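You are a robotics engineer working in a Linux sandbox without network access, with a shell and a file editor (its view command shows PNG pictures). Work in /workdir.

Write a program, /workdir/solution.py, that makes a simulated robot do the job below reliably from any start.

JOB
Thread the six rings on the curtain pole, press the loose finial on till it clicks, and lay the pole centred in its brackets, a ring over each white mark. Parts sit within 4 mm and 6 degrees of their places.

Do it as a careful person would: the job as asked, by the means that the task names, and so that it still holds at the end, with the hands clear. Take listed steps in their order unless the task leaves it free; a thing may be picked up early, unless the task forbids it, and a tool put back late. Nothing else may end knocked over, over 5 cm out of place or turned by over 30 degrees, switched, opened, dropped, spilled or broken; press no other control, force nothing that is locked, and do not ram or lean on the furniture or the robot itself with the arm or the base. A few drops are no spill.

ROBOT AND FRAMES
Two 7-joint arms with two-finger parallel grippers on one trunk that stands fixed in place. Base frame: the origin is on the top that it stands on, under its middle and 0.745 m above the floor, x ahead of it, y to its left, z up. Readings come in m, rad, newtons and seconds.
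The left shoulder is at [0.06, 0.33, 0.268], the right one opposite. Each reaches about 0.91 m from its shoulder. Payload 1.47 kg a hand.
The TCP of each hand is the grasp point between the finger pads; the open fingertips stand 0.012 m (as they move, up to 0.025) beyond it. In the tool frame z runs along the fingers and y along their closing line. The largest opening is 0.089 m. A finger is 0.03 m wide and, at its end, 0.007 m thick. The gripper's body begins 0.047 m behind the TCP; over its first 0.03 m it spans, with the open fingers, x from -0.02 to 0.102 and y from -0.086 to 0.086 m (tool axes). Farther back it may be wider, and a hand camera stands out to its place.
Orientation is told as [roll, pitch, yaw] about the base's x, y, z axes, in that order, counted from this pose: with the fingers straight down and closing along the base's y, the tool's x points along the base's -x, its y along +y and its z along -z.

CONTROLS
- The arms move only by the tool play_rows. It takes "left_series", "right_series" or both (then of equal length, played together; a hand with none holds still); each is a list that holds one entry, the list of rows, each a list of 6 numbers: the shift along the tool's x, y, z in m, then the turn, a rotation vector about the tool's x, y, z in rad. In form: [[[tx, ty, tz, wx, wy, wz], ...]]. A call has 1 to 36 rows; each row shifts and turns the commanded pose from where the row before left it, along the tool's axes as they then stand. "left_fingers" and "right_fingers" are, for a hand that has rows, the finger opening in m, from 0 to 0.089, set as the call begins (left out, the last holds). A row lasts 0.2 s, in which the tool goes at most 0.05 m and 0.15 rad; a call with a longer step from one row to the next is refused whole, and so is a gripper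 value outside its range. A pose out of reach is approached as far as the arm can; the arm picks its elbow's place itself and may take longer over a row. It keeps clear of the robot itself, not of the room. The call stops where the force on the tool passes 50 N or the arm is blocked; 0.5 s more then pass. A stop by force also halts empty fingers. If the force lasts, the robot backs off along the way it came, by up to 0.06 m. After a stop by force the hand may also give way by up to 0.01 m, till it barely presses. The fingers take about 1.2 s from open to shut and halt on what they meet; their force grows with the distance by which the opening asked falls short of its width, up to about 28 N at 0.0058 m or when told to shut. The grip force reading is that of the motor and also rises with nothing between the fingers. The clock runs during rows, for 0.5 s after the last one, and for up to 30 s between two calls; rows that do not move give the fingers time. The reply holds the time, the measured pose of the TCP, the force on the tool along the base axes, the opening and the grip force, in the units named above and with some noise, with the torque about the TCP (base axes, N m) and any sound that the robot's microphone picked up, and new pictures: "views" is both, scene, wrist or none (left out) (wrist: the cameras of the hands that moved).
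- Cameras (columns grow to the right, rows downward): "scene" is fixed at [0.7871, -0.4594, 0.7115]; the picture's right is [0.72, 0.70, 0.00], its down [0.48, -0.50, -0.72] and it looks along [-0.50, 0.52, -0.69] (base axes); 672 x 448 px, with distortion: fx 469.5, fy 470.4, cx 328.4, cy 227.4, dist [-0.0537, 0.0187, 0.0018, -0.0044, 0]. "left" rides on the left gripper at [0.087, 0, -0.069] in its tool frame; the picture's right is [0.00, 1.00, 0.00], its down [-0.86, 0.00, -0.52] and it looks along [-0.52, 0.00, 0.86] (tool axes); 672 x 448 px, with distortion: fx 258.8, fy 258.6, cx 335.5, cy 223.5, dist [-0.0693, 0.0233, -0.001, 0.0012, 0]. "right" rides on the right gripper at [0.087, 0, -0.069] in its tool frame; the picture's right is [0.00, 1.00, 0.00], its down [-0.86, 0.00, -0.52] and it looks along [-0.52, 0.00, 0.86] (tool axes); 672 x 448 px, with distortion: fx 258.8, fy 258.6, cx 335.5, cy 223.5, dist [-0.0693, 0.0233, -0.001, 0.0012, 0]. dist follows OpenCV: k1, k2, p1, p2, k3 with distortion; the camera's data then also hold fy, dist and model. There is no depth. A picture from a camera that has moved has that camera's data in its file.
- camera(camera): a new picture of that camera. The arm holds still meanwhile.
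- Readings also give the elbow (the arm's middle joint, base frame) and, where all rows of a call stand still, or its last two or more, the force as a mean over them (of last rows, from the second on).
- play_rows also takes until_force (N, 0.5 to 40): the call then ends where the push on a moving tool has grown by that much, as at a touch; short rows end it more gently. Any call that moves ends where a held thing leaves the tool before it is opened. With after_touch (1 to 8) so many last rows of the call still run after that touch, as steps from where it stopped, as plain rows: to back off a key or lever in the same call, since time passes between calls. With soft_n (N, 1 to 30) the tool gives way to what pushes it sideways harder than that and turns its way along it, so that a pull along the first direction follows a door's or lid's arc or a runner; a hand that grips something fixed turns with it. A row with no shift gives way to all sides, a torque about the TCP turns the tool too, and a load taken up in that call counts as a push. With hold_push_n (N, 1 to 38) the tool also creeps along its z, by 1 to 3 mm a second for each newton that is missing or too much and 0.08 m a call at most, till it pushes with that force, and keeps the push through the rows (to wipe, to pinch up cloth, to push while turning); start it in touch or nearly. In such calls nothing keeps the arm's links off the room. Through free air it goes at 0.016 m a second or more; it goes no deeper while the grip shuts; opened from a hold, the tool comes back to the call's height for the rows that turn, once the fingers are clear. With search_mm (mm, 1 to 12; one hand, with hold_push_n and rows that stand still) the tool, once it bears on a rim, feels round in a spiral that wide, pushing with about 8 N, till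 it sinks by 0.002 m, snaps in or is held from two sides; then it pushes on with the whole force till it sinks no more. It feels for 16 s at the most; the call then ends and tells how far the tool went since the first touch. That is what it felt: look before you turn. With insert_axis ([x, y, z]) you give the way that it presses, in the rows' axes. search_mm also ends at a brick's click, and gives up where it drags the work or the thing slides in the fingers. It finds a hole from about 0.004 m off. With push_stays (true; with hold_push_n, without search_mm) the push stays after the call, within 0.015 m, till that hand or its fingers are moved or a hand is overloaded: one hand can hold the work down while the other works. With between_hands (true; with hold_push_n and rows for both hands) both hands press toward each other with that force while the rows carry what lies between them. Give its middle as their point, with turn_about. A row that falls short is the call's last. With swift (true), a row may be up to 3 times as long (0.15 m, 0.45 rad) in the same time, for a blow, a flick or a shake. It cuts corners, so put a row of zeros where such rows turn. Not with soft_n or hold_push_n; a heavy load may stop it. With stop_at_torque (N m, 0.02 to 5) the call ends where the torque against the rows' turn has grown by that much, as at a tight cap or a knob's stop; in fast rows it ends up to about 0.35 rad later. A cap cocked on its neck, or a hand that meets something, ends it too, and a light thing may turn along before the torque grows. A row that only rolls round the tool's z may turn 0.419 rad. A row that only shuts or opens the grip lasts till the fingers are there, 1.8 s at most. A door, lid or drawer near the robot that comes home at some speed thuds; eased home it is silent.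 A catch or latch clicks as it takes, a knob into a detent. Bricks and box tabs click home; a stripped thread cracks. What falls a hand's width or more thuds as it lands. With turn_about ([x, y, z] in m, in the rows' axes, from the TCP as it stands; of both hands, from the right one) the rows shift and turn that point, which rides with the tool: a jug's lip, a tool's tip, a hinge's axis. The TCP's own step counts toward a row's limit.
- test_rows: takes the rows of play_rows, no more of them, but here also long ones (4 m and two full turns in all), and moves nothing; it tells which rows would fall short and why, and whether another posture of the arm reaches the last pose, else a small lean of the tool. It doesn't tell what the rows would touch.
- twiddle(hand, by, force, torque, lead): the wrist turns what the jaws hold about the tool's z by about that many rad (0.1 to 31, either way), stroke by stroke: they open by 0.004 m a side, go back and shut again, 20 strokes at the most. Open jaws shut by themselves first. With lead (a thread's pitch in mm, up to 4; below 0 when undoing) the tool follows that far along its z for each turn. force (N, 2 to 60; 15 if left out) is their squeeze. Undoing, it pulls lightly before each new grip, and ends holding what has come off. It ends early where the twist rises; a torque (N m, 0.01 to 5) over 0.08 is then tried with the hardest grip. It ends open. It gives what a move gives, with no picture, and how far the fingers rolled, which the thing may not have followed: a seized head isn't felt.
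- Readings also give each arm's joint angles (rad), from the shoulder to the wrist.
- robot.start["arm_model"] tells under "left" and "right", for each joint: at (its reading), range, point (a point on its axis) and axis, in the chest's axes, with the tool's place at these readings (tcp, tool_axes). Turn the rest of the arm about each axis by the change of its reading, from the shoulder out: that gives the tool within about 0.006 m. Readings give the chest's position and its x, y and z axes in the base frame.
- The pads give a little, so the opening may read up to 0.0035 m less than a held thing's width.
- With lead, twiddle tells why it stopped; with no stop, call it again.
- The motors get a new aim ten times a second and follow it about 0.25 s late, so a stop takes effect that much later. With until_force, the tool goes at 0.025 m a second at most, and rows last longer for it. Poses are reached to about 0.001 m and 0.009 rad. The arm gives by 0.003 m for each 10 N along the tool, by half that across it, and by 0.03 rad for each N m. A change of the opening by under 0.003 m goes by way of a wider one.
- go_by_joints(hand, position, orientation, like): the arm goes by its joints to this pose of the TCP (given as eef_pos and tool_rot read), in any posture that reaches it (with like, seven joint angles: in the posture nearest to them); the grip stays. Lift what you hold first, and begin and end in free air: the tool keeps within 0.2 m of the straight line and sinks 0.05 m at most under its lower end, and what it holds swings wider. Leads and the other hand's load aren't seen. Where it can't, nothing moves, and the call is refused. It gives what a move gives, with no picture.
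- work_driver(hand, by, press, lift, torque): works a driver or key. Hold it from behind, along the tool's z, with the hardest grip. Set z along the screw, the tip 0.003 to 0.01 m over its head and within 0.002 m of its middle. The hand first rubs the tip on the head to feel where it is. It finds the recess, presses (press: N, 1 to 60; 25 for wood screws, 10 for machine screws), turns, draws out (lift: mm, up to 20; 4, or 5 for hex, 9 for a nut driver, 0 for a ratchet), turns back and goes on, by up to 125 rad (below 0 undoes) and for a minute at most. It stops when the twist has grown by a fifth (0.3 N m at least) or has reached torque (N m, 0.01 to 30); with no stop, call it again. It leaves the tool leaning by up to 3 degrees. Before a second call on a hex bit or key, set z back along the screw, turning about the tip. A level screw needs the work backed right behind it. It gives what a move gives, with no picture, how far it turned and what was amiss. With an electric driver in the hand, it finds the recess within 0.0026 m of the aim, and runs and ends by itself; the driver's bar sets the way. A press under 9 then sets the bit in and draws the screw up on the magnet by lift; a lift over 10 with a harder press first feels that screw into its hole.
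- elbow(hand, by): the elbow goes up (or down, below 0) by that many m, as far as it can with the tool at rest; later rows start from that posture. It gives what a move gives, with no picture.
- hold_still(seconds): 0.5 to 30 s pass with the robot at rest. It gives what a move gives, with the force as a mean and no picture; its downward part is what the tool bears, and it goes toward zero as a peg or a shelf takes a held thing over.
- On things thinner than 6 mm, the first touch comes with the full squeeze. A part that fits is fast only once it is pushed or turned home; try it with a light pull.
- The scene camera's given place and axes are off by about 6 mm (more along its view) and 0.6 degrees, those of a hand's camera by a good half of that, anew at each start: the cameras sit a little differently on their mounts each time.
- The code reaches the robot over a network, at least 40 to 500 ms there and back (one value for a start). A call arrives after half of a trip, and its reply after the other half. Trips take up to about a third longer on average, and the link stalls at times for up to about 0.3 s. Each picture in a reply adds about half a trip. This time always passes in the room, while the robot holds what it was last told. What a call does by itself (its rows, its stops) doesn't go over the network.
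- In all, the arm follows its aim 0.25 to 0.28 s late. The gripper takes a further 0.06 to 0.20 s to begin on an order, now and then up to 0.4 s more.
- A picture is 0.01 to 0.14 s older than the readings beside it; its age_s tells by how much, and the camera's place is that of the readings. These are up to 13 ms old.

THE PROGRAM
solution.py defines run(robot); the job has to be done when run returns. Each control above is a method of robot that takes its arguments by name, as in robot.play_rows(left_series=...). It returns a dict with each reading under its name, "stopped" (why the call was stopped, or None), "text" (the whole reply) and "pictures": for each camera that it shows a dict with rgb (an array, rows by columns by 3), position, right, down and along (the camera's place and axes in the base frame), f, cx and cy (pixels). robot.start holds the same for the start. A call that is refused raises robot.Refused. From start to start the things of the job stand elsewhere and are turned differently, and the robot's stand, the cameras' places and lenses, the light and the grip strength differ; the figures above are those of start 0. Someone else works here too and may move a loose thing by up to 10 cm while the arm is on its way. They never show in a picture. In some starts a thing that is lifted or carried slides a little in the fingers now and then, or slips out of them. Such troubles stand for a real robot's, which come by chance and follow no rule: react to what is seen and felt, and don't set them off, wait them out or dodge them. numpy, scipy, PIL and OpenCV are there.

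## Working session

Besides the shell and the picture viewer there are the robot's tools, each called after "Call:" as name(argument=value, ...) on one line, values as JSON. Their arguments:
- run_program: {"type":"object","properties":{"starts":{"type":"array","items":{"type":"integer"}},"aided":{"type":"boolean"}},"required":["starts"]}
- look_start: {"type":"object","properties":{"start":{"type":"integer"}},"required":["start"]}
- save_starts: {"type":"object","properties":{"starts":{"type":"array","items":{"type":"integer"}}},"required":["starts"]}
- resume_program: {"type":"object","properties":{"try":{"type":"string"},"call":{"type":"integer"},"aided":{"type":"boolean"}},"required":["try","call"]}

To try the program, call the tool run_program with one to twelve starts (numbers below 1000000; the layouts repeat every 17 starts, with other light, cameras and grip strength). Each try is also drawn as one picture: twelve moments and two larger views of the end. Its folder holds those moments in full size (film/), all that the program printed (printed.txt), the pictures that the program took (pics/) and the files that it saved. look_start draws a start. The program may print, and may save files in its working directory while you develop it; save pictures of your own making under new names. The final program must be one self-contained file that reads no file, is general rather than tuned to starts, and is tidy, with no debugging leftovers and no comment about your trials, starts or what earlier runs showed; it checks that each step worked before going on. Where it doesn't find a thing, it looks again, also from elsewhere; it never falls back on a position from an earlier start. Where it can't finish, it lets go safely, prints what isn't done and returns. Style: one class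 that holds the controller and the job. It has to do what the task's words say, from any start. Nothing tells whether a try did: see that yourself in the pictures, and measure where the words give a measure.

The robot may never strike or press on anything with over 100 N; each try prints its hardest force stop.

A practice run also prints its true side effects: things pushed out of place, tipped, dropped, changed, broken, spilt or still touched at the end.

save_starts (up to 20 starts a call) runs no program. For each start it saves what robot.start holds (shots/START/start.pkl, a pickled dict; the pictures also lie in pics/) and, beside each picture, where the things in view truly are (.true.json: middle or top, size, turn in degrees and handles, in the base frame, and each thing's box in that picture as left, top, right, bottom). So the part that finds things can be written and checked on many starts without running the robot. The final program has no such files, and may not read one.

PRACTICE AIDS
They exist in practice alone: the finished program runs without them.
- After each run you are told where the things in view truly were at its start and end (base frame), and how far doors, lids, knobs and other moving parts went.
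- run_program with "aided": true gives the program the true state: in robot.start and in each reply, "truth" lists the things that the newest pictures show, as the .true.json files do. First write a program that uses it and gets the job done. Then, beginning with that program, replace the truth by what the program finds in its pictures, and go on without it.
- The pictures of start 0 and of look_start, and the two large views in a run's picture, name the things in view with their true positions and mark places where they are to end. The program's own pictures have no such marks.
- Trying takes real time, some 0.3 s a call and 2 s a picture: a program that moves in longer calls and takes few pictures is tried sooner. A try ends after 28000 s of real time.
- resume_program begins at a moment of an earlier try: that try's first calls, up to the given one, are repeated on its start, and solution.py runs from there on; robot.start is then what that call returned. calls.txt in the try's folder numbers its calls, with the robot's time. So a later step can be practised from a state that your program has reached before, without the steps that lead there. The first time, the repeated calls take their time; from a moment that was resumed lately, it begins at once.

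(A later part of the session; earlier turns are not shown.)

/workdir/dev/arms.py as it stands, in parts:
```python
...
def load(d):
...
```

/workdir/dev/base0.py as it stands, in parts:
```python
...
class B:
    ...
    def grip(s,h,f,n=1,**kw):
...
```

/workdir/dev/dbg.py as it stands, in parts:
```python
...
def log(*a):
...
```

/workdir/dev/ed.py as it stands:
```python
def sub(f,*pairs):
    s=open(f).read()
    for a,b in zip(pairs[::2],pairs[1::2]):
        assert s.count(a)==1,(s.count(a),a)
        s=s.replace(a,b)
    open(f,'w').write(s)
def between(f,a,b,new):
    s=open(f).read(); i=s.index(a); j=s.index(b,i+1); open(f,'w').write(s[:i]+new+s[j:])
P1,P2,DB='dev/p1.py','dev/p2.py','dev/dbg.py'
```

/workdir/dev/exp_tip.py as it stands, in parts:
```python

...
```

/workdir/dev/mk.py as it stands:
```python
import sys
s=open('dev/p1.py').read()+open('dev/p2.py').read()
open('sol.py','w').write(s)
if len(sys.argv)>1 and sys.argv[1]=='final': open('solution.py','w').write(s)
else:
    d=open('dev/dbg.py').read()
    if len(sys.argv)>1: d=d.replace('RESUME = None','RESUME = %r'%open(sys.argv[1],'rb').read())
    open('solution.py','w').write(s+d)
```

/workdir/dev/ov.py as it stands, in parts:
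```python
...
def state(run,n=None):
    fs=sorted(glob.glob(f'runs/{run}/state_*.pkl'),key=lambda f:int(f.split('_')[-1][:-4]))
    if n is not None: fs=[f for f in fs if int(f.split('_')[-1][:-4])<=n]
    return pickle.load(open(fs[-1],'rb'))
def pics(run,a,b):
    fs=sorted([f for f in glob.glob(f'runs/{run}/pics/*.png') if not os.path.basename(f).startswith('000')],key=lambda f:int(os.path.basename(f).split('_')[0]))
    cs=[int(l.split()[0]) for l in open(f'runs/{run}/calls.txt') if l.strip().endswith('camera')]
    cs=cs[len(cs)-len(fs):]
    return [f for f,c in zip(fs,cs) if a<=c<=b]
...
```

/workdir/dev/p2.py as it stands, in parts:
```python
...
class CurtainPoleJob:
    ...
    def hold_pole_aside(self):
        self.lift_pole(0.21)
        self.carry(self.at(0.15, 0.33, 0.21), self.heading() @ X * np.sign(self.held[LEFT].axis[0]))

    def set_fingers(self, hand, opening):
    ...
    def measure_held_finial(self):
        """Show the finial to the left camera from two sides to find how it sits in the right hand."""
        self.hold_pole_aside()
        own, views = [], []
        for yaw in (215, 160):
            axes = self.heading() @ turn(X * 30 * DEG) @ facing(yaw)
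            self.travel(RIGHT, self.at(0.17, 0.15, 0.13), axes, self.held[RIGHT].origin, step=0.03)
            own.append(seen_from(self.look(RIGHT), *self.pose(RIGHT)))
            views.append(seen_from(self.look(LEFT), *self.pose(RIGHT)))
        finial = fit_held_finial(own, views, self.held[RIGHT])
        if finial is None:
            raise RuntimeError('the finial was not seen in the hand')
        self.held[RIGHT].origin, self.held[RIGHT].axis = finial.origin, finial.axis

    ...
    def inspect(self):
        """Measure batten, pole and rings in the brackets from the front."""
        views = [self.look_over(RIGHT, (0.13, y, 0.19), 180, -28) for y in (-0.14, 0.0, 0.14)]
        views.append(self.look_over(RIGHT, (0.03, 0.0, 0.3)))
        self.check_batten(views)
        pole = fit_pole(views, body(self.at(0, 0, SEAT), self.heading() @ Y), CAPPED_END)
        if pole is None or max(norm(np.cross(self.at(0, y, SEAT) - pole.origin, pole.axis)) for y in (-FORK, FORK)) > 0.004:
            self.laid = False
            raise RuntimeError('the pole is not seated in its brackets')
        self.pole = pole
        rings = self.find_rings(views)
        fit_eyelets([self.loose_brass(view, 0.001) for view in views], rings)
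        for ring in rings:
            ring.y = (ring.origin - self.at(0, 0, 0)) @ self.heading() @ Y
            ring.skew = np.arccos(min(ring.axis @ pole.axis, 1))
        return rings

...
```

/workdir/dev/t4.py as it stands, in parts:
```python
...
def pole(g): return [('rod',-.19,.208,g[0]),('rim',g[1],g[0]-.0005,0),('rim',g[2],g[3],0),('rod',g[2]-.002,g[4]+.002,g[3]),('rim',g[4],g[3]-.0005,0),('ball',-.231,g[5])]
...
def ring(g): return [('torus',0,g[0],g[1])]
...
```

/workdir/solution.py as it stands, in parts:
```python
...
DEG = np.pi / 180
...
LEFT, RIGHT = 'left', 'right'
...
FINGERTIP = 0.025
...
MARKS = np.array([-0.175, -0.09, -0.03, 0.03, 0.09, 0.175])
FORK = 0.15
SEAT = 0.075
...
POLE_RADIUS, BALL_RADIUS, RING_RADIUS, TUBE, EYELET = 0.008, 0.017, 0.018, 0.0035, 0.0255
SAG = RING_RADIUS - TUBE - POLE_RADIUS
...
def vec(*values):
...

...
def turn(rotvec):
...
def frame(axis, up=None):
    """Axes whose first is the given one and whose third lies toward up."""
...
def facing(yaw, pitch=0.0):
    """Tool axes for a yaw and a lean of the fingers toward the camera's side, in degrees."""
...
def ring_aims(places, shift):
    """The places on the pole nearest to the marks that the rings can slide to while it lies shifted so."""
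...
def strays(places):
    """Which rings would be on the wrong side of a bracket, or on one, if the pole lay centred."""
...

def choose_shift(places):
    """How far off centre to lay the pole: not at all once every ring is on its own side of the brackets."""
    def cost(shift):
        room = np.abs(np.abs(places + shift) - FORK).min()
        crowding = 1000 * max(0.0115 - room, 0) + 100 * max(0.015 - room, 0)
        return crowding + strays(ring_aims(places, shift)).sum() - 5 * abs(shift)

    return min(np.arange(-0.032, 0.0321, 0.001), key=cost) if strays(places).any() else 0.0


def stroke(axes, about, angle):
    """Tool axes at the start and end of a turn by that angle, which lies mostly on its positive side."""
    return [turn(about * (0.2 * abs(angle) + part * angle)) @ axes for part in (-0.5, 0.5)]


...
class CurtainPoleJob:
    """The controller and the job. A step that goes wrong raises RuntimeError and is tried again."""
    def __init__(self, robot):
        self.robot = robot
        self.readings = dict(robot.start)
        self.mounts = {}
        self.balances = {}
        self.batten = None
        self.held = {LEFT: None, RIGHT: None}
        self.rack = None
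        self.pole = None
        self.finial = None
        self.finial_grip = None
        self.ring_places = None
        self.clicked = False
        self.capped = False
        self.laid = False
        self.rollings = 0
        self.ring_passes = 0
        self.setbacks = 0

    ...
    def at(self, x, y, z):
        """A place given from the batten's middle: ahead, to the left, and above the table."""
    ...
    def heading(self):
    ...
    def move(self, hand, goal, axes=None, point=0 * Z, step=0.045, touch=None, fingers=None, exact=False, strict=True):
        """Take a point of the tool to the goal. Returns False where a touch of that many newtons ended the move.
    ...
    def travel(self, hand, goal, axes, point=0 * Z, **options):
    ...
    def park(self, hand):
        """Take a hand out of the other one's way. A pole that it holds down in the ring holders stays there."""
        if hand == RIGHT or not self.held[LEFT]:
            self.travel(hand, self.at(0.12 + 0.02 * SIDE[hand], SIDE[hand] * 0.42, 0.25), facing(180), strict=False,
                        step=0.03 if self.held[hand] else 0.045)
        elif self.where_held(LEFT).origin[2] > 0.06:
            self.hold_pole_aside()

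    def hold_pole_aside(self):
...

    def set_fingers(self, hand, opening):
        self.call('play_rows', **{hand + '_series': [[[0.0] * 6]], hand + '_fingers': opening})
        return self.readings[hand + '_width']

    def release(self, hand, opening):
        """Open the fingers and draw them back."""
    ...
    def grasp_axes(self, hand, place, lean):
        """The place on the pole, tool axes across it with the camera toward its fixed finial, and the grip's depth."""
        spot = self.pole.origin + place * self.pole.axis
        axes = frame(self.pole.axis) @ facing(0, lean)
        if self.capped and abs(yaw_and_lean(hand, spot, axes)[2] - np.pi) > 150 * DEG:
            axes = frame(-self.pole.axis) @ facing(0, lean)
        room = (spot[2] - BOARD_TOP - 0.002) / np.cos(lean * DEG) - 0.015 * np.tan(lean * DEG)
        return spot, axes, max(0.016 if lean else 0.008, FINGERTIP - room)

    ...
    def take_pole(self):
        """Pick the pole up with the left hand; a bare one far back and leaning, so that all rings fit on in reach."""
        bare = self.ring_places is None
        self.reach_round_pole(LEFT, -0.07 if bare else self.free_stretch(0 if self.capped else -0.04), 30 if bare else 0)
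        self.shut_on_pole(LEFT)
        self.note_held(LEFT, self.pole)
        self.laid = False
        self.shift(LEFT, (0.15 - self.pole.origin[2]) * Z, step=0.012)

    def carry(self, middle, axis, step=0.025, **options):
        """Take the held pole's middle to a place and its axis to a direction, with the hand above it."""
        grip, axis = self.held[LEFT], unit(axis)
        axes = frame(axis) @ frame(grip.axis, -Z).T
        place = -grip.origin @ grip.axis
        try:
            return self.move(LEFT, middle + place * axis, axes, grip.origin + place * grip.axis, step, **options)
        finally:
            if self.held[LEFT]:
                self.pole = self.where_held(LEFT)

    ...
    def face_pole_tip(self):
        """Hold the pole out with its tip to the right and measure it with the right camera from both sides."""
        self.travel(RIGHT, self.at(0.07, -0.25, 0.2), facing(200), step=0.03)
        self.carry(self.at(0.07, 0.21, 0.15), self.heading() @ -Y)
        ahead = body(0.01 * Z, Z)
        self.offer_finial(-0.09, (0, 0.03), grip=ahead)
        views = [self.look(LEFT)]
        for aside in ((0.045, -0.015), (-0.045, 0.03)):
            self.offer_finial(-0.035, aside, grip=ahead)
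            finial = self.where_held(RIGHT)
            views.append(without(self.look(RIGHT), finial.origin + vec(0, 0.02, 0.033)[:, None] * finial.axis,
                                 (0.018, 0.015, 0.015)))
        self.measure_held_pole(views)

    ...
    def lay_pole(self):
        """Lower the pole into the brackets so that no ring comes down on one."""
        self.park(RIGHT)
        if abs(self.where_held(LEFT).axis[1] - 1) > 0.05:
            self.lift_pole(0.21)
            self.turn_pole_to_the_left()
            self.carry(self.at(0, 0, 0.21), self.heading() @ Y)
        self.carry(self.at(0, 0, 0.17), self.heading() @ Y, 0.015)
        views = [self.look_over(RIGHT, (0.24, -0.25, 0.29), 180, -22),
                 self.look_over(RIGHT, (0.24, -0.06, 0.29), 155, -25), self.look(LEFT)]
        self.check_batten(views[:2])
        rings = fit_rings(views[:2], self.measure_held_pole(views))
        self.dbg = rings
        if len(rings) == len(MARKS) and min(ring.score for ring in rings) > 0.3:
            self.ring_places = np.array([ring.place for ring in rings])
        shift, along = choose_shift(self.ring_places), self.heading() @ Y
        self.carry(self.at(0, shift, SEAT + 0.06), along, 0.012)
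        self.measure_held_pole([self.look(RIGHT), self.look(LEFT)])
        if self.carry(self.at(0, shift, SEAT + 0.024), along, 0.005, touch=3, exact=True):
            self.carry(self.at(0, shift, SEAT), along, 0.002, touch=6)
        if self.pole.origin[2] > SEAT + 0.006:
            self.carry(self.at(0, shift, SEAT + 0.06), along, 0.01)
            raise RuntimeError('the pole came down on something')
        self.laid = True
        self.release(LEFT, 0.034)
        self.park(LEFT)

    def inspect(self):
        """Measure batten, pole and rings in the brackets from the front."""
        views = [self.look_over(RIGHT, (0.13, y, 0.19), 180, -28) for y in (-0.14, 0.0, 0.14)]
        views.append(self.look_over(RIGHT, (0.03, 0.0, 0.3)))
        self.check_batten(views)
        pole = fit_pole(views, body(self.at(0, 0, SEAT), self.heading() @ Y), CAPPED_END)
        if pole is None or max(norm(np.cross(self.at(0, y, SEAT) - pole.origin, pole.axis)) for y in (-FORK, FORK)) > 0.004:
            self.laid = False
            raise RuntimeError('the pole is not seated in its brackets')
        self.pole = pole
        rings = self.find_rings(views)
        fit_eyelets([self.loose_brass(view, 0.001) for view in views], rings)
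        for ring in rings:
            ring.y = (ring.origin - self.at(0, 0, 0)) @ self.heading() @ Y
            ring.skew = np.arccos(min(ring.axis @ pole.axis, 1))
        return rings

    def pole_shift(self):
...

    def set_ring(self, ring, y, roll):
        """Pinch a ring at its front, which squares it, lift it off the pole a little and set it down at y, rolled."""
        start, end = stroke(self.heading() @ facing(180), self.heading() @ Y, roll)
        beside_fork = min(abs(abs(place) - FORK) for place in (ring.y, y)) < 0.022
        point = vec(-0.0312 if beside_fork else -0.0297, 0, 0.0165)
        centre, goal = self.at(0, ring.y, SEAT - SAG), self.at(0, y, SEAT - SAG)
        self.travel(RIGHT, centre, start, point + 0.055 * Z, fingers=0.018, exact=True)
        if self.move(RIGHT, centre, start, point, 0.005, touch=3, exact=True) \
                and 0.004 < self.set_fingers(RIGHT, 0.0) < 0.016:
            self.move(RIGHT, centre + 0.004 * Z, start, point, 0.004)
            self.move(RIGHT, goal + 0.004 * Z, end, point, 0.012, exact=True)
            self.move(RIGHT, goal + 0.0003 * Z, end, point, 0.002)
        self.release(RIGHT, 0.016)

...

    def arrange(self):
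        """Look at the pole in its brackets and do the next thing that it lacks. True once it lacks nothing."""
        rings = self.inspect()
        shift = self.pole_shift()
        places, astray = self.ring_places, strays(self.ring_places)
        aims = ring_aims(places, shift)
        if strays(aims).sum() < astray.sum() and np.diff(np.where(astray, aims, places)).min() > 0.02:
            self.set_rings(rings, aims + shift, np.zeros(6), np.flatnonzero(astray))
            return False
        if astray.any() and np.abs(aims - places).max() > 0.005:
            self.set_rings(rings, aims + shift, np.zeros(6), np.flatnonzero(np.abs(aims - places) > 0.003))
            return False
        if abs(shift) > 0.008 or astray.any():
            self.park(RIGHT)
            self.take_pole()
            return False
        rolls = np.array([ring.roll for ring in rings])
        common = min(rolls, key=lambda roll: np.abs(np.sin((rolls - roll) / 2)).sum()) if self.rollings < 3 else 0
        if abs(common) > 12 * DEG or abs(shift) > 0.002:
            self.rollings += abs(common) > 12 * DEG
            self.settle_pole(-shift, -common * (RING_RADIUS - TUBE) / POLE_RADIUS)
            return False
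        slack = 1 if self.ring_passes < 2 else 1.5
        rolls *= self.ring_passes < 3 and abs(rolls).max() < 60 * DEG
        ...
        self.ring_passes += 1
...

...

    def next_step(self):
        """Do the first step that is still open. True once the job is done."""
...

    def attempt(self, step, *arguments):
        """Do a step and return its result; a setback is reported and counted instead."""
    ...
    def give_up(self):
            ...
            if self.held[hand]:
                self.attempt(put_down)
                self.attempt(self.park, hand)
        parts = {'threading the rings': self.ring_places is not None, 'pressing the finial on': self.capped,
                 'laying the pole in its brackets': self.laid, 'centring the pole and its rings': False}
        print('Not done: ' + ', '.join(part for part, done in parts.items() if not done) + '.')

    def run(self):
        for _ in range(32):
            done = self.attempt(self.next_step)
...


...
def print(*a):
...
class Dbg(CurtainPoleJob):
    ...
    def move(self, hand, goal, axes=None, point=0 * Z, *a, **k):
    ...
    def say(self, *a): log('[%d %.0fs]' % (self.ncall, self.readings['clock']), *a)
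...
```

```bash
cd /workdir && cat > dev/e32.py <<'EOF'
import sys; sys.path.insert(0,'dev')
from ed import *
sub(P2,
'max(0.016 if lean else 0.008, FINGERTIP - room)','max(0.0155 if lean else 0.008, FINGERTIP - room)',
'''-0.04), 30 if bare else 0)''','''-0.04), 28 if bare else 0)''',
'''        self.laid = False
        self.shift(LEFT, (0.15''','''        self.laid, self.bank, self.failed_shifts = False, 0.0, []
        self.shift(LEFT, (0.15''',
'''        self.ring_places = None
        self.clicked''','''        self.ring_places = None
        self.bank = 0.0
        self.failed_shifts = []
        self.clicked''',
'''        """Take the held pole's middle to a place and its axis to a direction, with the hand above it."""''',
'''        """Take the held pole's middle to a place and its axis to a direction, with the hand banked to its left."""''',
'''        axes = frame(axis) @ frame(grip.axis, -Z).T
''','''        axes = frame(axis) @ turn(-X * self.bank) @ frame(grip.axis, -Z).T
''',
'''        self.hold_pole_aside()
        own, views''','''        self.bank = 0.0
        self.hold_pole_aside()
        own, views''',
'''        """Hold the pole out with its tip to the right and measure it with the right camera from both sides."""
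        self.travel(RIGHT, self.at(0.07, -0.25, 0.2), facing(200), step=0.03)
''','''        """Hold the pole out with its tip to the right and measure it with the right camera from both sides.

        The hand banks, so that part of the finial's leverage will bear on the pads and not on their friction.
        """
        self.travel(RIGHT, self.at(0.07, -0.25, 0.2), facing(200), step=0.03)
        self.bank = 36 * DEG
''',
'''        self.dbg = rings
        if len(rings) == len(MARKS) and min(ring.score for ring in rings) > 0.3:
            self.ring_places = np.array([ring.place for ring in rings])
        shift, along = choose_shift(self.ring_places), self.heading() @ Y
''','''        self.dbg = rings
        places = [ring.place for ring in rings if ring.score > 0.25]
        if len(places) > 3:
            self.ring_places = np.pad(places, (0, len(MARKS) - len(places)), 'edge')
        shift, along = choose_shift(self.ring_places, self.failed_shifts), self.heading() @ Y
''',
'''            self.carry(self.at(0, shift, SEAT + 0.06), along, 0.01)
''','''            self.failed_shifts.append(shift)
            self.carry(self.at(0, shift, SEAT + 0.06), along, 0.01)
''',
'''            ring.y = (ring.origin - self.at(0, 0, 0)) @ self.heading() @ Y
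            ring.skew = np.arccos(min(ring.axis @ pole.axis, 1))
''','''            ring.y = (ring.origin - self.at(0, 0, 0)) @ self.heading() @ Y
            ring.skew = np.arccos(min(ring.axis @ pole.axis, 1))
            ring.yaw = np.arctan(-(ring.axis @ self.heading() @ X) / (ring.axis @ self.heading() @ Y))
''',
'''                self.attempt(put_down)
                self.attempt(self.park, hand)
''','''                self.attempt(put_down)
            if self.batten is not None:
                self.attempt(self.clear_hand, hand)
''','range(32)','range(40)')
between(P2,'def choose_shift','def stroke','''def choose_shift(places, failed):
    """How far off centre to lay the pole: not at all once every ring is on its own side of the brackets."""
    def cost(shift):
        room = np.abs(np.abs(places + shift) - FORK).min()
        crowding = 1000 * max(0.0115 - room, 0) + 100 * max(0.015 - room, 0)
        doubt = 0.6 * sum(abs(shift - other) < 0.01 for other in failed)
        if strays(places).any():
            return crowding + doubt + strays(ring_aims(places, shift)).sum() - 5 * abs(shift)
        return crowding + doubt + 110 * abs(shift)

    return min(np.arange(-32, 33) / 1000, key=cost)


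''')
between(P2,'    def set_ring(self','    def arrange','''    def move_ring(self, y0, start, y1, end, point, width):
        """Pinch a ring at this point of the tool, lift it off the pole a little and set it down elsewhere."""
        centre, goal = self.at(0, y0, SEAT - SAG), self.at(0, y1, SEAT - SAG)
        self.travel(RIGHT, centre, start, point + 0.055 * Z, fingers=width + 0.011, exact=True)
        if self.move(RIGHT, centre, start, point, 0.005, touch=3, exact=True) \\
                and abs(self.set_fingers(RIGHT, 0.0) - width) < 0.0035:
            self.move(RIGHT, centre + 0.004 * Z, start, point, 0.004)
            self.move(RIGHT, goal + 0.004 * Z, end, point, 0.012, exact=True)
            self.move(RIGHT, goal + 0.0003 * Z, end, point, 0.002)
        self.release(RIGHT, width + 0.009)

    def set_ring(self, ring, y, roll):
        """Take a ring to y and roll it, pinched at its front, which squares it."""
        start, end = stroke(self.heading() @ facing(180), self.heading() @ Y, roll)
        front = ring.y + RING_RADIUS * np.sin(ring.yaw)
        beside_fork = min(abs(abs(place) - FORK) for place in (front, y)) < 0.022
        self.move_ring(front, start, y, end, vec(-0.0312 if beside_fork else -0.0297, 0, 0.0165), 2 * TUBE)

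    def part_ring(self, ring, y, gap):
        """Take a ring to y from a neighbour that close, held across its width by the very edge of the fingers."""
        square = self.heading() @ facing(270)
        self.move_ring(ring.y, turn(Z * ring.yaw) @ square, y, square, vec(0.015 * np.sign(gap) - gap / 2, 0, 0.0175),
                       2 * (RING_RADIUS + TUBE))

    def set_rings(self, rings, aims, rolls, chosen):
        """Set the chosen rings in an order in which none has to pass another."""
        down = [k for k in chosen if aims[k] <= rings[k].y]
        for k in down + [k for k in chosen if k not in down][::-1]:
            gap = min((other.y - rings[k].y for other in rings if other is not rings[k]), key=abs)
            if abs(gap) < 0.02:
                self.part_ring(rings[k], aims[k], gap)
            else:
                self.set_ring(rings[k], aims[k], rolls[k])
            rings[k].y = aims[k]

''')
sub(DB,'''    def pole_shift_x''' if False else '''    def next_step(self):''','''    def set_fingers(self, hand, opening):
        w = CurtainPoleJob.set_fingers(self, hand, opening)
        if opening == 0: self.say('    shut', hand, '%.1f' % (w * 1e3))
        return w
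    def next_step(self):''')
EOF
python3 dev/e32.py && python3 dev/mk.py runs/027_start40/state_036.pkl && cat dev/exp_tip.py >> solution.py; python3 - <<'EOF'
import json,glob
S=set()
for s in range(17):
    t=json.load(open(glob.glob(f'shots/{s}/pics/*scene.true.json')[0]))
    t=t if isinstance(t,list) else t.get('things',t)
    for x in t:
        if x['name']=='curtain batten': print(s,x['centre'][:2],end=' | ')
EOF
```

```text
0 [0.295, -0.09] | 1 [0.395, -0.09] | 2 [0.395, -0.14] | 3 [0.345, -0.14] | 4 [0.395, -0.09] | 5 [0.395, -0.14] | 6 [0.395, -0.09] | 7 [0.345, -0.09] | 8 [0.395, -0.14] | 9 [0.345, -0.19] | 10 [0.345, -0.14] | 11 [0.345, -0.19] | 12 [0.345, -0.09] | 13 [0.395, -0.14] | 14 [0.295, -0.14] | 15 [0.395, -0.14] | 16 [0.395, -0.04] | 
```

Call:
resume_program(try="027_start40", call=36, aided=true)

```text
start 40: the program ran to its end; ended at 254 s after 137 calls; force stops 0; side effects: cp pole is still touched; picture: runs/031_start40/film.png
truly, at the start (base frame, m): curtain pole middle [0.531, -0.109, 0.037], turned 180.0 degrees; curtain ring middle [0.55, 0.24, 0.034], turned 0.0 degrees; curtain ring middle [0.508, 0.24, 0.034], turned 0.0 degrees; curtain ring middle [0.466, 0.24, 0.034], turned 0.0 degrees; curtain ring middle [0.424, 0.24, 0.034], turned 0.0 degrees; curtain ring middle [0.382, 0.24, 0.034], turned 0.0 degrees; curtain ring middle [0.34, 0.24, 0.034], turned 0.0 degrees; loose finial middle [0.355, -0.538, 0.028], turned -49.0 degrees; curtain batten middle [0.395, -0.09, 0.049], turned 90.0 degrees; blue work board middle [0.445, -0.09, 0.018], turned 90.0 degrees
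truly, at the end (base frame, m): curtain pole middle [0.399, -0.111, 0.203], turned -7.0 degrees; curtain ring middle [0.397, -0.128, 0.2], turned -92.0 degrees; curtain ring middle [0.398, -0.086, 0.199], turned -92.0 degrees; curtain ring middle [0.4, -0.044, 0.197], turned -92.0 degrees; curtain ring middle [0.401, -0.002, 0.195], turned -92.0 degrees; curtain ring middle [0.402, 0.04, 0.193], turned -92.0 degrees; curtain ring middle [0.404, 0.082, 0.191], turned -92.0 degrees; loose finial middle [0.407, 0.128, 0.193], turned 176.0 degrees; curtain batten middle [0.395, -0.09, 0.049], turned 90.0 degrees; blue work board middle [0.445, -0.09, 0.018], turned 90.0 degrees
219.2 play_rows right_series right_fingers tilt 90 [0.463, 0.139, 0.15] grip 28.4 0.0158
221.0 play_rows right_series tilt 90 [0.463, 0.139, 0.15] grip 27.9 0.0158
223.3 play_rows right_series tilt 90 [0.463, 0.139, 0.15] grip 27.6 0.0158
225.7 play_rows right_series tilt 90 [0.463, 0.139, 0.15] grip 27.7 0.0158
228.1 play_rows right_series tilt 90 [0.463, 0.139, 0.15] grip 28.0 0.0158
233.9 hold_still  tilt 91 [0.463, 0.139, 0.15] grip 27.7 0.0158
239.7 hold_still  tilt 91 [0.463, 0.139, 0.149] grip 28.2 0.0158
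241.6 play_rows left_series tilt 90 [0.463, 0.139, 0.206] grip 28.3 0.0158
245.1 play_rows left_series tilt 91 [0.479, 0.067, 0.206] grip 28.3 0.0158
248.9 play_rows left_series tilt 91 [0.513, 0.012, 0.205] grip 28.2 0.0158
251.4 play_rows left_series tilt 92 [0.446, -0.038, 0.204] grip 27.8 0.0158
254.0 play_rows left_series tilt 92 [0.399, -0.111, 0.203] grip 28.7 0.0158
```

```bash
cd /workdir && ls runs/027_start40/state_3* && python3 dev/mk.py runs/027_start40/state_318.pkl
```

```text
runs/027_start40/state_318.pkl
runs/027_start40/state_357.pkl
runs/027_start40/state_381.pkl
```

Call:
resume_program(try="027_start40", call=318, aided=true)

```text
start 40: the program ran to its end; ended at 880 s after 284 calls; force stops 0; side effects: none; picture: runs/032_start40/film.png
truly, at the start (base frame, m): curtain pole middle [0.531, -0.109, 0.037], turned 180.0 degrees; curtain ring middle [0.55, 0.24, 0.034], turned 0.0 degrees; curtain ring middle [0.508, 0.24, 0.034], turned 0.0 degrees; curtain ring middle [0.466, 0.24, 0.034], turned 0.0 degrees; curtain ring middle [0.424, 0.24, 0.034], turned 0.0 degrees; curtain ring middle [0.382, 0.24, 0.034], turned 0.0 degrees; curtain ring middle [0.34, 0.24, 0.034], turned 0.0 degrees; loose finial middle [0.355, -0.538, 0.028], turned -49.0 degrees; curtain batten middle [0.395, -0.09, 0.049], turned 90.0 degrees; blue work board middle [0.445, -0.09, 0.018], turned 90.0 degrees
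truly, at the end (base frame, m): curtain pole middle [0.395, -0.109, 0.075], turned 0.0 degrees; curtain ring middle [0.394, -0.266, 0.064], turned -91.0 degrees; curtain ring middle [0.396, -0.181, 0.064], turned -90.0 degrees; curtain ring middle [0.396, -0.122, 0.064], turned -90.0 degrees; curtain ring middle [0.394, -0.061, 0.064], turned -91.0 degrees; curtain ring middle [0.395, -0.001, 0.064], turned -91.0 degrees; curtain ring middle [0.392, 0.083, 0.064], turned -90.0 degrees; loose finial middle [0.395, 0.13, 0.075], turned -180.0 degrees
Done: the pole lies centred in its brackets, with a ring over each mark.
```

```bash
cd /workdir; cut -c1-175 runs/032_start40/log.txt | grep -v "batten \[" | head -60
```

```text
[328 488s] inspect [395.5 -91.1   0.2] shift 32.7 err [-0.  -1.4 -0. ] tilt 90.0/90 yaw 90.0/180.0
    y [  9.2  51.6  97.8 137.7 215.5 221.6] skew [15.2 13.7 14.5  0.8  5.   1.1] roll [-180. -180.  174.  153.  143.  140.] sc [74, 75, 67, 72, 51, 27] [102, 112, 55, 32, 74, 
    T [ 10.1  52.1  99.1 139.1 215.1 222.1] yaw [-74.0, -76.0, -76.0, -90.0, -90.0, -90.0] tilt [180, 180, 174, 180, 150, 158]
[335 499s]     shut right 7.0
[351 524s]     shut right 43.0
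[369 545s] inspect [395.3 -91.2   0.9] shift 33.0 err [-0.3 -1.2 -0.1] tilt 90.0/90 yaw 90.0/180.0
    y [-137.3   51.8   98.3  133.1  162.7  222.5] skew [ 0.5 14.1 14.3  6.4  2.8  2.3] roll [ 149. -180.  174.  150.  149.  149.] sc [74, 73, 67, 69, 67, 74] [19, 106, 58, 31,
    T [-136.8   53.2   99.2  134.2  163.2  223.2] yaw [-90.0, -76.0, -76.0, -97.0, -87.0, -91.0] tilt [180, 180, 174, 180, 150, 160]
[382 565s] round ('left', np.float64(-0.01899999999999992), 0) 0.53
[383 567s]     shut left 15.0
[393 578s]  held pole tip moved [-1.3  0.1 -0.7] err [-1.  -1.4 -0.1] tilt 90.2/90 yaw 90.1/-180.0 0.63
[396 581s]  held pole tip moved [ 1.  -0.   0.2] err [-0.5 -2.  -0. ] tilt 89.7/90 yaw 89.9/178.0 0.65
[405 597s] lay [-0.6  0.  74.7] rings [-170.3   18.8   65.3  100.1  129.7  189.5] [-170.2   19.3   66.7  100.5  130.4  189.9] [86, 70, 85, 67, 68, 50]
[415 607s] inspect [394.6 -91.1  -1.7] shift 0.2 err [-0.4 -0.8 -0.2] tilt 90.1/90 yaw 90.0/180.0
    y [-170.7   18.9   65.4  100.6  130.   189.3] skew [ 1.5 14.9 13.6  8.   3.3  1.3] roll [-180. -180.  172. -179.  148. -180.] sc [65, 74, 68, 60, 74, 70] [65, 111, 118, 73
    T [-168.9   20.1   66.1  101.1  131.1  190.1] yaw [-91.0, -76.0, -76.0, -97.0, -87.0, -90.0] tilt [180, 180, 173, 180, 147, 161]
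[423 620s] round ('right', np.float64(-0.01899999999999992), 0) 0.62
[426 624s]     shut right 15.6
[434 639s]     shut right 15.5
[442 653s]     shut right 15.6
[450 668s]     shut right 15.6
[458 682s]     shut right 15.6
[476 707s] inspect [394.3 -91.2   0.6] shift 0.4 err [-0.3 -0.7 -0.2] tilt 90.1/90 yaw 90.1/0.0
    y [-170.4   10.1   56.9  104.7  128.4  189.4] skew [2.  8.1 7.4 3.8 1.3 2.4] roll [ -1.   0.  -2.   9. -28.  -1.] sc [67, 71, 70, 60, 74, 74] [13, 48, 74, 31, 27, 19]
    T [-168.8   11.2   58.2  105.2  129.2  190.2] yaw [-90.0, -82.0, -82.0, -93.0, -90.0, -90.0] tilt [3, 0, 1, 7, 31, 29]
[484 720s]     shut right 7.2
[499 741s]     shut right 6.7
[513 761s]     shut right 7.0
[527 781s]     shut right 7.1
[541 801s]     shut right 7.4
[555 821s]     shut right 6.7
[572 840s] inspect [394.3 -91.1   1. ] shift 0.7 err [-0.1 -0.5  0. ] tilt 90.0/90 yaw 90.1/0.0
    y [-175.3  -90.7  -31.2   28.    89.2  174.2] skew [1.7 1.  1.8 0.5 1.8 2. ] roll [-2. -2. -2.  2. -1. -2.] sc [67, 66, 76, 77, 65, 66] [19, 67, 53, 52, 76, 7]
    T [-174.9  -89.9  -30.9   29.1   90.1  174.1] yaw [-91.0, -90.0, -90.0, -90.0, -91.0, -90.0] tilt [3, 0, 0, 0, 0, 29]
[579 852s]     shut right 7.1
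[596 871s] inspect [394.5 -91.3   1. ] shift 0.5 err [ 0.1 -0.7 -0.1] tilt 90.1/90 yaw 90.1/0.0
    y [-175.4  -91.   -31.4   28.8   89.5  174.1] skew [1.9 0.3 1.3 1.3 2.4 2.4] roll [ 1.  1.  0. -1.  1.  0.] sc [68, 64, 76, 78, 64, 68] [26, 47, 31, 48, 53, 9]
    T [-174.7  -89.7  -30.7   30.3   90.3  174.3] yaw [-91.0, -90.0, -90.0, -91.0, -91.0, -90.0] tilt [3, 0, 0, 0, 0, 30]
Done: the pole lies centred in its brackets, with a ring over each mark.
```

```bash
cd /workdir && sed -i 's/for y in (-0.14, 0.0, 0.14)\]/for y in (-0.105, 0.0, 0.105)]/' dev/p2.py && grep -n "0.105" dev/p2.py; for d in runs/025_start* runs/027_start*; do grep -B2 -H "lost what" $d/log.txt | cut -c1-150 | sed 's/log.txt//; s/runs\///'; done; grep -h "heard" runs/02[57]_start*/log.txt | sed 's/\[[0-9]*\]//' | sort | uniq -c
```

```text
645:        views = [self.look_over(RIGHT, (0.13, y, 0.19), 180, -28) for y in (-0.105, 0.0, 0.105)]
025_start17/-[64 89s] round ('left', -0.07, 30) 0.88
025_start17/-[66 93s]   aim (np.float64(-0.13), 0.11, 0.025) 
025_start17/:Setback: the left hand lost what it held.
--
025_start17/-   >> [163] right hand out of reach, approached as far as the arm can: row 1
025_start17/-   >> [165] right hand out of reach, approached as far as the arm can: row 1
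025_start17/:Setback: the right hand lost what it held.
--
025_start17/-   >> [359] left hand out of reach, approached as far as the arm can: row 1
025_start17/-   >> [361] left hand out of reach, approached as far as the arm can: row 1
025_start17/:Setback: the right hand lost what it held.
025_start20/-[132 208s]  held finial moved [-0.4 -0.6 -0.1] [ 0.9 -0.   0.8] err [-0.4 -0.4 -0.3] tilt 90.8/90 0.66
025_start20/-[132 208s]  held pole tip moved [-0.4 -0.3 -0.5] err [-0.8  0.2  0.2] tilt 90.1/90 yaw -89.8/0.0 0.32
025_start20/:Setback: the right hand lost what it held.
025_start22/-[102 167s] finial [ 138.4 -303.5   48.4] err [-0.5  0.   0.4] tilt 0.0/0 0.82 0.83
025_start22/-[110 182s] finial grip [  0.   0. 165.] [ 0.  0. 10.] 0.034 True 1.00
025_start22/:Setback: the right hand lost what it held.
027_start35/-[53 87s] pole [136.4  -0.4  36.7] err [ 0.2 -0.2 -0.3] tilt 90.1/90 yaw 90.1/180.0 0.71 0.89
027_start35/-[62 103s] round ('left', -0.07, 30) 0.85
027_start35/:Setback: the left hand lost what it held.
--
027_start35/-[159 263s]  held finial at [ 0.2  0.3 11.6] [ 1.2 -0.5 57.3] moved [0.9 0.3 0.5] [ 1.1 -0.4 -0. ] err [-0.7 -0.  -0.5] tilt 3
027_start35/-   >> [160] heard: thud
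027_start35/:Setback: the right hand lost what it held.
027_start38/-[111 182s] finial grip [  0.   0. 180.] [ 0.  0. 10.] 0.034 True 1.01
027_start38/-[124 201s]  held finial at [-0.6  0.5 11.5] [ 1.3 -0.2 57.3] moved [-0.4  0.5 -0. ] [ 1.1 -0.3 -0. ] err [ 0.  -0.4  0.4] til
027_start38/:Setback: the right hand lost what it held.
027_start42/-[113 187s] finial grip [   0.   -5. -150.] [ 0.  0. 10.] 0.034 True 1.09
027_start42/-[125 206s]  held finial at [-1.9  0.1 11.4] [ 7.2  3.6 56.7] moved [-1.1  0.1  0.6] [ 2.4  3.5 -0.4] err [-1.   0.4  0.5] til
027_start42/:Setback: the right hand lost what it held.
     24    >>  heard: snap
      2    >>  heard: thud
```

```bash
cd /workdir && cat > dev/t34.py <<'EOF'
from ov import *
from arms import load
import re
np.set_printoptions(precision=0)
for d in sorted(glob.glob('runs/02[5-9]_start*')+glob.glob('runs/03*_start*')):
    if not os.path.exists(d+'/log.txt'): continue
    L=open(d+'/log.txt').read().split('\n')
    if not any('right hand lost' in l for l in L): continue
    k,c,a=load(d); sts=sorted(glob.glob(d+'/state_*.pkl')); b=pickle.load(open(sts[-1],'rb'))['batten']; b=np.r_[b[:2],0]
    times={int(l.split()[0]):float(l.split()[1]) for l in open(d+'/calls.txt') if l[0].isdigit()}
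    for i,l in enumerate(L):
        if 'right hand lost' in l:
            nxt=[m for m in L[i:] if '] finial [' in m][0]; grip=[m for m in L[:i] if 'finial grip' in m][-1]
            n0=int(grip[1:].split()[0]); n1=int(nxt[1:].split()[0])
            s=[int(f.split('_')[-1][:-4]) for f in sts]; n=max(x for x in s if x<n1)
            print(d[5:],'gripped',n0,times[n0],'landed',nxt[nxt.index('finial'):][:32])
            for j in range(n-9,n):
                q=list(k).index(j); print('    ',j,c[q],times[j],(a[q,1,:3]-b)*1e3,end=';')
            print()
EOF
python3 dev/t34.py
```

```text
025_start17 gripped 151 204.6 landed finial [ 85.2 -75.4  25.2] err [
     166 play_rows 231.8 [  70. -138.  181.];     167 play_rows 233.2 [  70. -138.  181.];     168 play_rows 235.3 [  81. -232.  204.];     169 elbow 236.4 [  81. -232.  204.];     170 play_rows 238.4 [ 101. -333.  227.];     171 play_rows 240.6 [ 102. -419.  251.];     172 elbow 241.8 [ 102. -419.  251.];     173 play_rows 244.0 [ 102. -419.  251.];     174 elbow 245.0 [ 102. -419.  251.];
025_start17 gripped 197 276.4 landed finial [  67.9 -220.6   25. ] er
     361 elbow 506.1 [  71. -249.  201.];     362 play_rows 508.4 [  71. -249.  201.];     363 play_rows 510.5 [  66. -218.  198.];     364 play_rows 511.9 [  66. -218.  198.];     365 play_rows 513.3 [  83. -320.  225.];     366 play_rows 514.9 [ 102. -419.  249.];     367 elbow 516.2 [ 102. -419.  249.];     368 play_rows 519.2 [ 102. -419.  249.];     369 elbow 520.1 [ 102. -419.  249.];
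025_start20 gripped 113 177.1 landed finial [ 31.3 -54.   41.4] err [
     133 play_rows 210.5 [ 72. -53. 152.];     134 play_rows 212.0 [ 72. -53. 152.];     135 elbow 213.1 [ 72. -53. 152.];     136 play_rows 215.2 [  81. -176.  184.];     137 play_rows 217.5 [  91. -298.  218.];     138 elbow 218.5 [  91. -297.  218.];     139 play_rows 220.9 [  98. -419.  250.];     140 elbow 222.1 [  98. -419.  250.];     141 play_rows 224.5 [  98. -419.  250.];
025_start22 gripped 110 182.0 landed finial [ 135.8 -306.2   48.1] er
     104 play_rows 172.1 [ 139. -305.  110.];     105 play_rows 173.3 [ 138. -302.  108.];     106 play_rows 174.5 [ 138. -303.  108.];     107 camera 174.8 [ 138. -303.  108.];     108 play_rows 178.5 [ 138. -303.   59.];     109 play_rows 180.1 [ 139. -303.   59.];     110 play_rows 182.0 [ 140. -303.  101.];     111 play_rows 183.6 [ 140. -303.  100.];     112 play_rows 185.2 [ 138. -304.  149.];
027_start35 gripped 147 244.7 landed finial [ 79.6 -41.7  26.4] err [
     156 play_rows 261.0 [173. 144. 141.];     157 play_rows 263.4 [173. 145. 139.];     158 camera 263.8 [173. 145. 139.];     159 camera 264.3 [173. 145. 139.];     160 play_rows 267.7 [123. -53. 170.];     161 play_rows 268.7 [124. -54. 170.];     162 play_rows 270.2 [124. -53. 169.];     163 play_rows 272.1 [ 113. -235.  210.];     164 play_rows 274.1 [ 104. -421.  253.];
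027_start38 gripped 111 181.7 landed finial [ -22.3 -277.    26. ] er
     131 play_rows 218.1 [  59. -218.  203.];     132 elbow 219.4 [  59. -218.  203.];     133 play_rows 220.9 [  80. -320.  225.];     134 elbow 222.0 [  80. -319.  225.];     135 play_rows 223.8 [  99. -421.  249.];     136 play_rows 225.7 [  99. -420.  249.];     137 elbow 226.9 [  99. -420.  249.];     138 play_rows 229.3 [  99. -420.  249.];     139 elbow 230.4 [  99. -420.  249.];
027_start42 gripped 113 187.1 landed finial [  94.7 -250.    26.3] er
     121 camera 200.8 [171. 145. 141.];     122 play_rows 203.2 [170. 144. 139.];     123 play_rows 205.6 [171. 144. 140.];     124 camera 205.9 [171. 144. 140.];     125 camera 206.4 [171. 144. 140.];     126 play_rows 209.9 [118. -52. 171.];     127 play_rows 212.7 [  74. -251.  200.];     128 play_rows 214.3 [  74. -251.  200.];     129 play_rows 216.1 [ 100. -422.  251.];
```

```bash
cd /workdir && cat > dev/e33.py <<'EOF'
import sys; sys.path.insert(0,'dev')
from ed import *
sub(P2,
'''        self.carry(self.at(0.15, 0.33, 0.21), self.heading() @ X * np.sign(self.held[LEFT].axis[0]))
''','''        self.carry(self.at(0.15 if self.capped else 0.11, 0.33, 0.235), self.heading() @ X * np.sign(self.held[LEFT].axis[0]))
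''',
'self.at(0.17, 0.15, 0.13), axes','self.at(0.085, 0.15, 0.14), axes',
'self.travel(RIGHT, self.at(0.07, -0.25, 0.2), facing(200), step=0.03)','self.travel(RIGHT, self.at(0.07, -0.2, 0.16), facing(200), step=0.03)')
EOF
python3 dev/e33.py && python3 dev/mk.py
```

```text
(no output)
```

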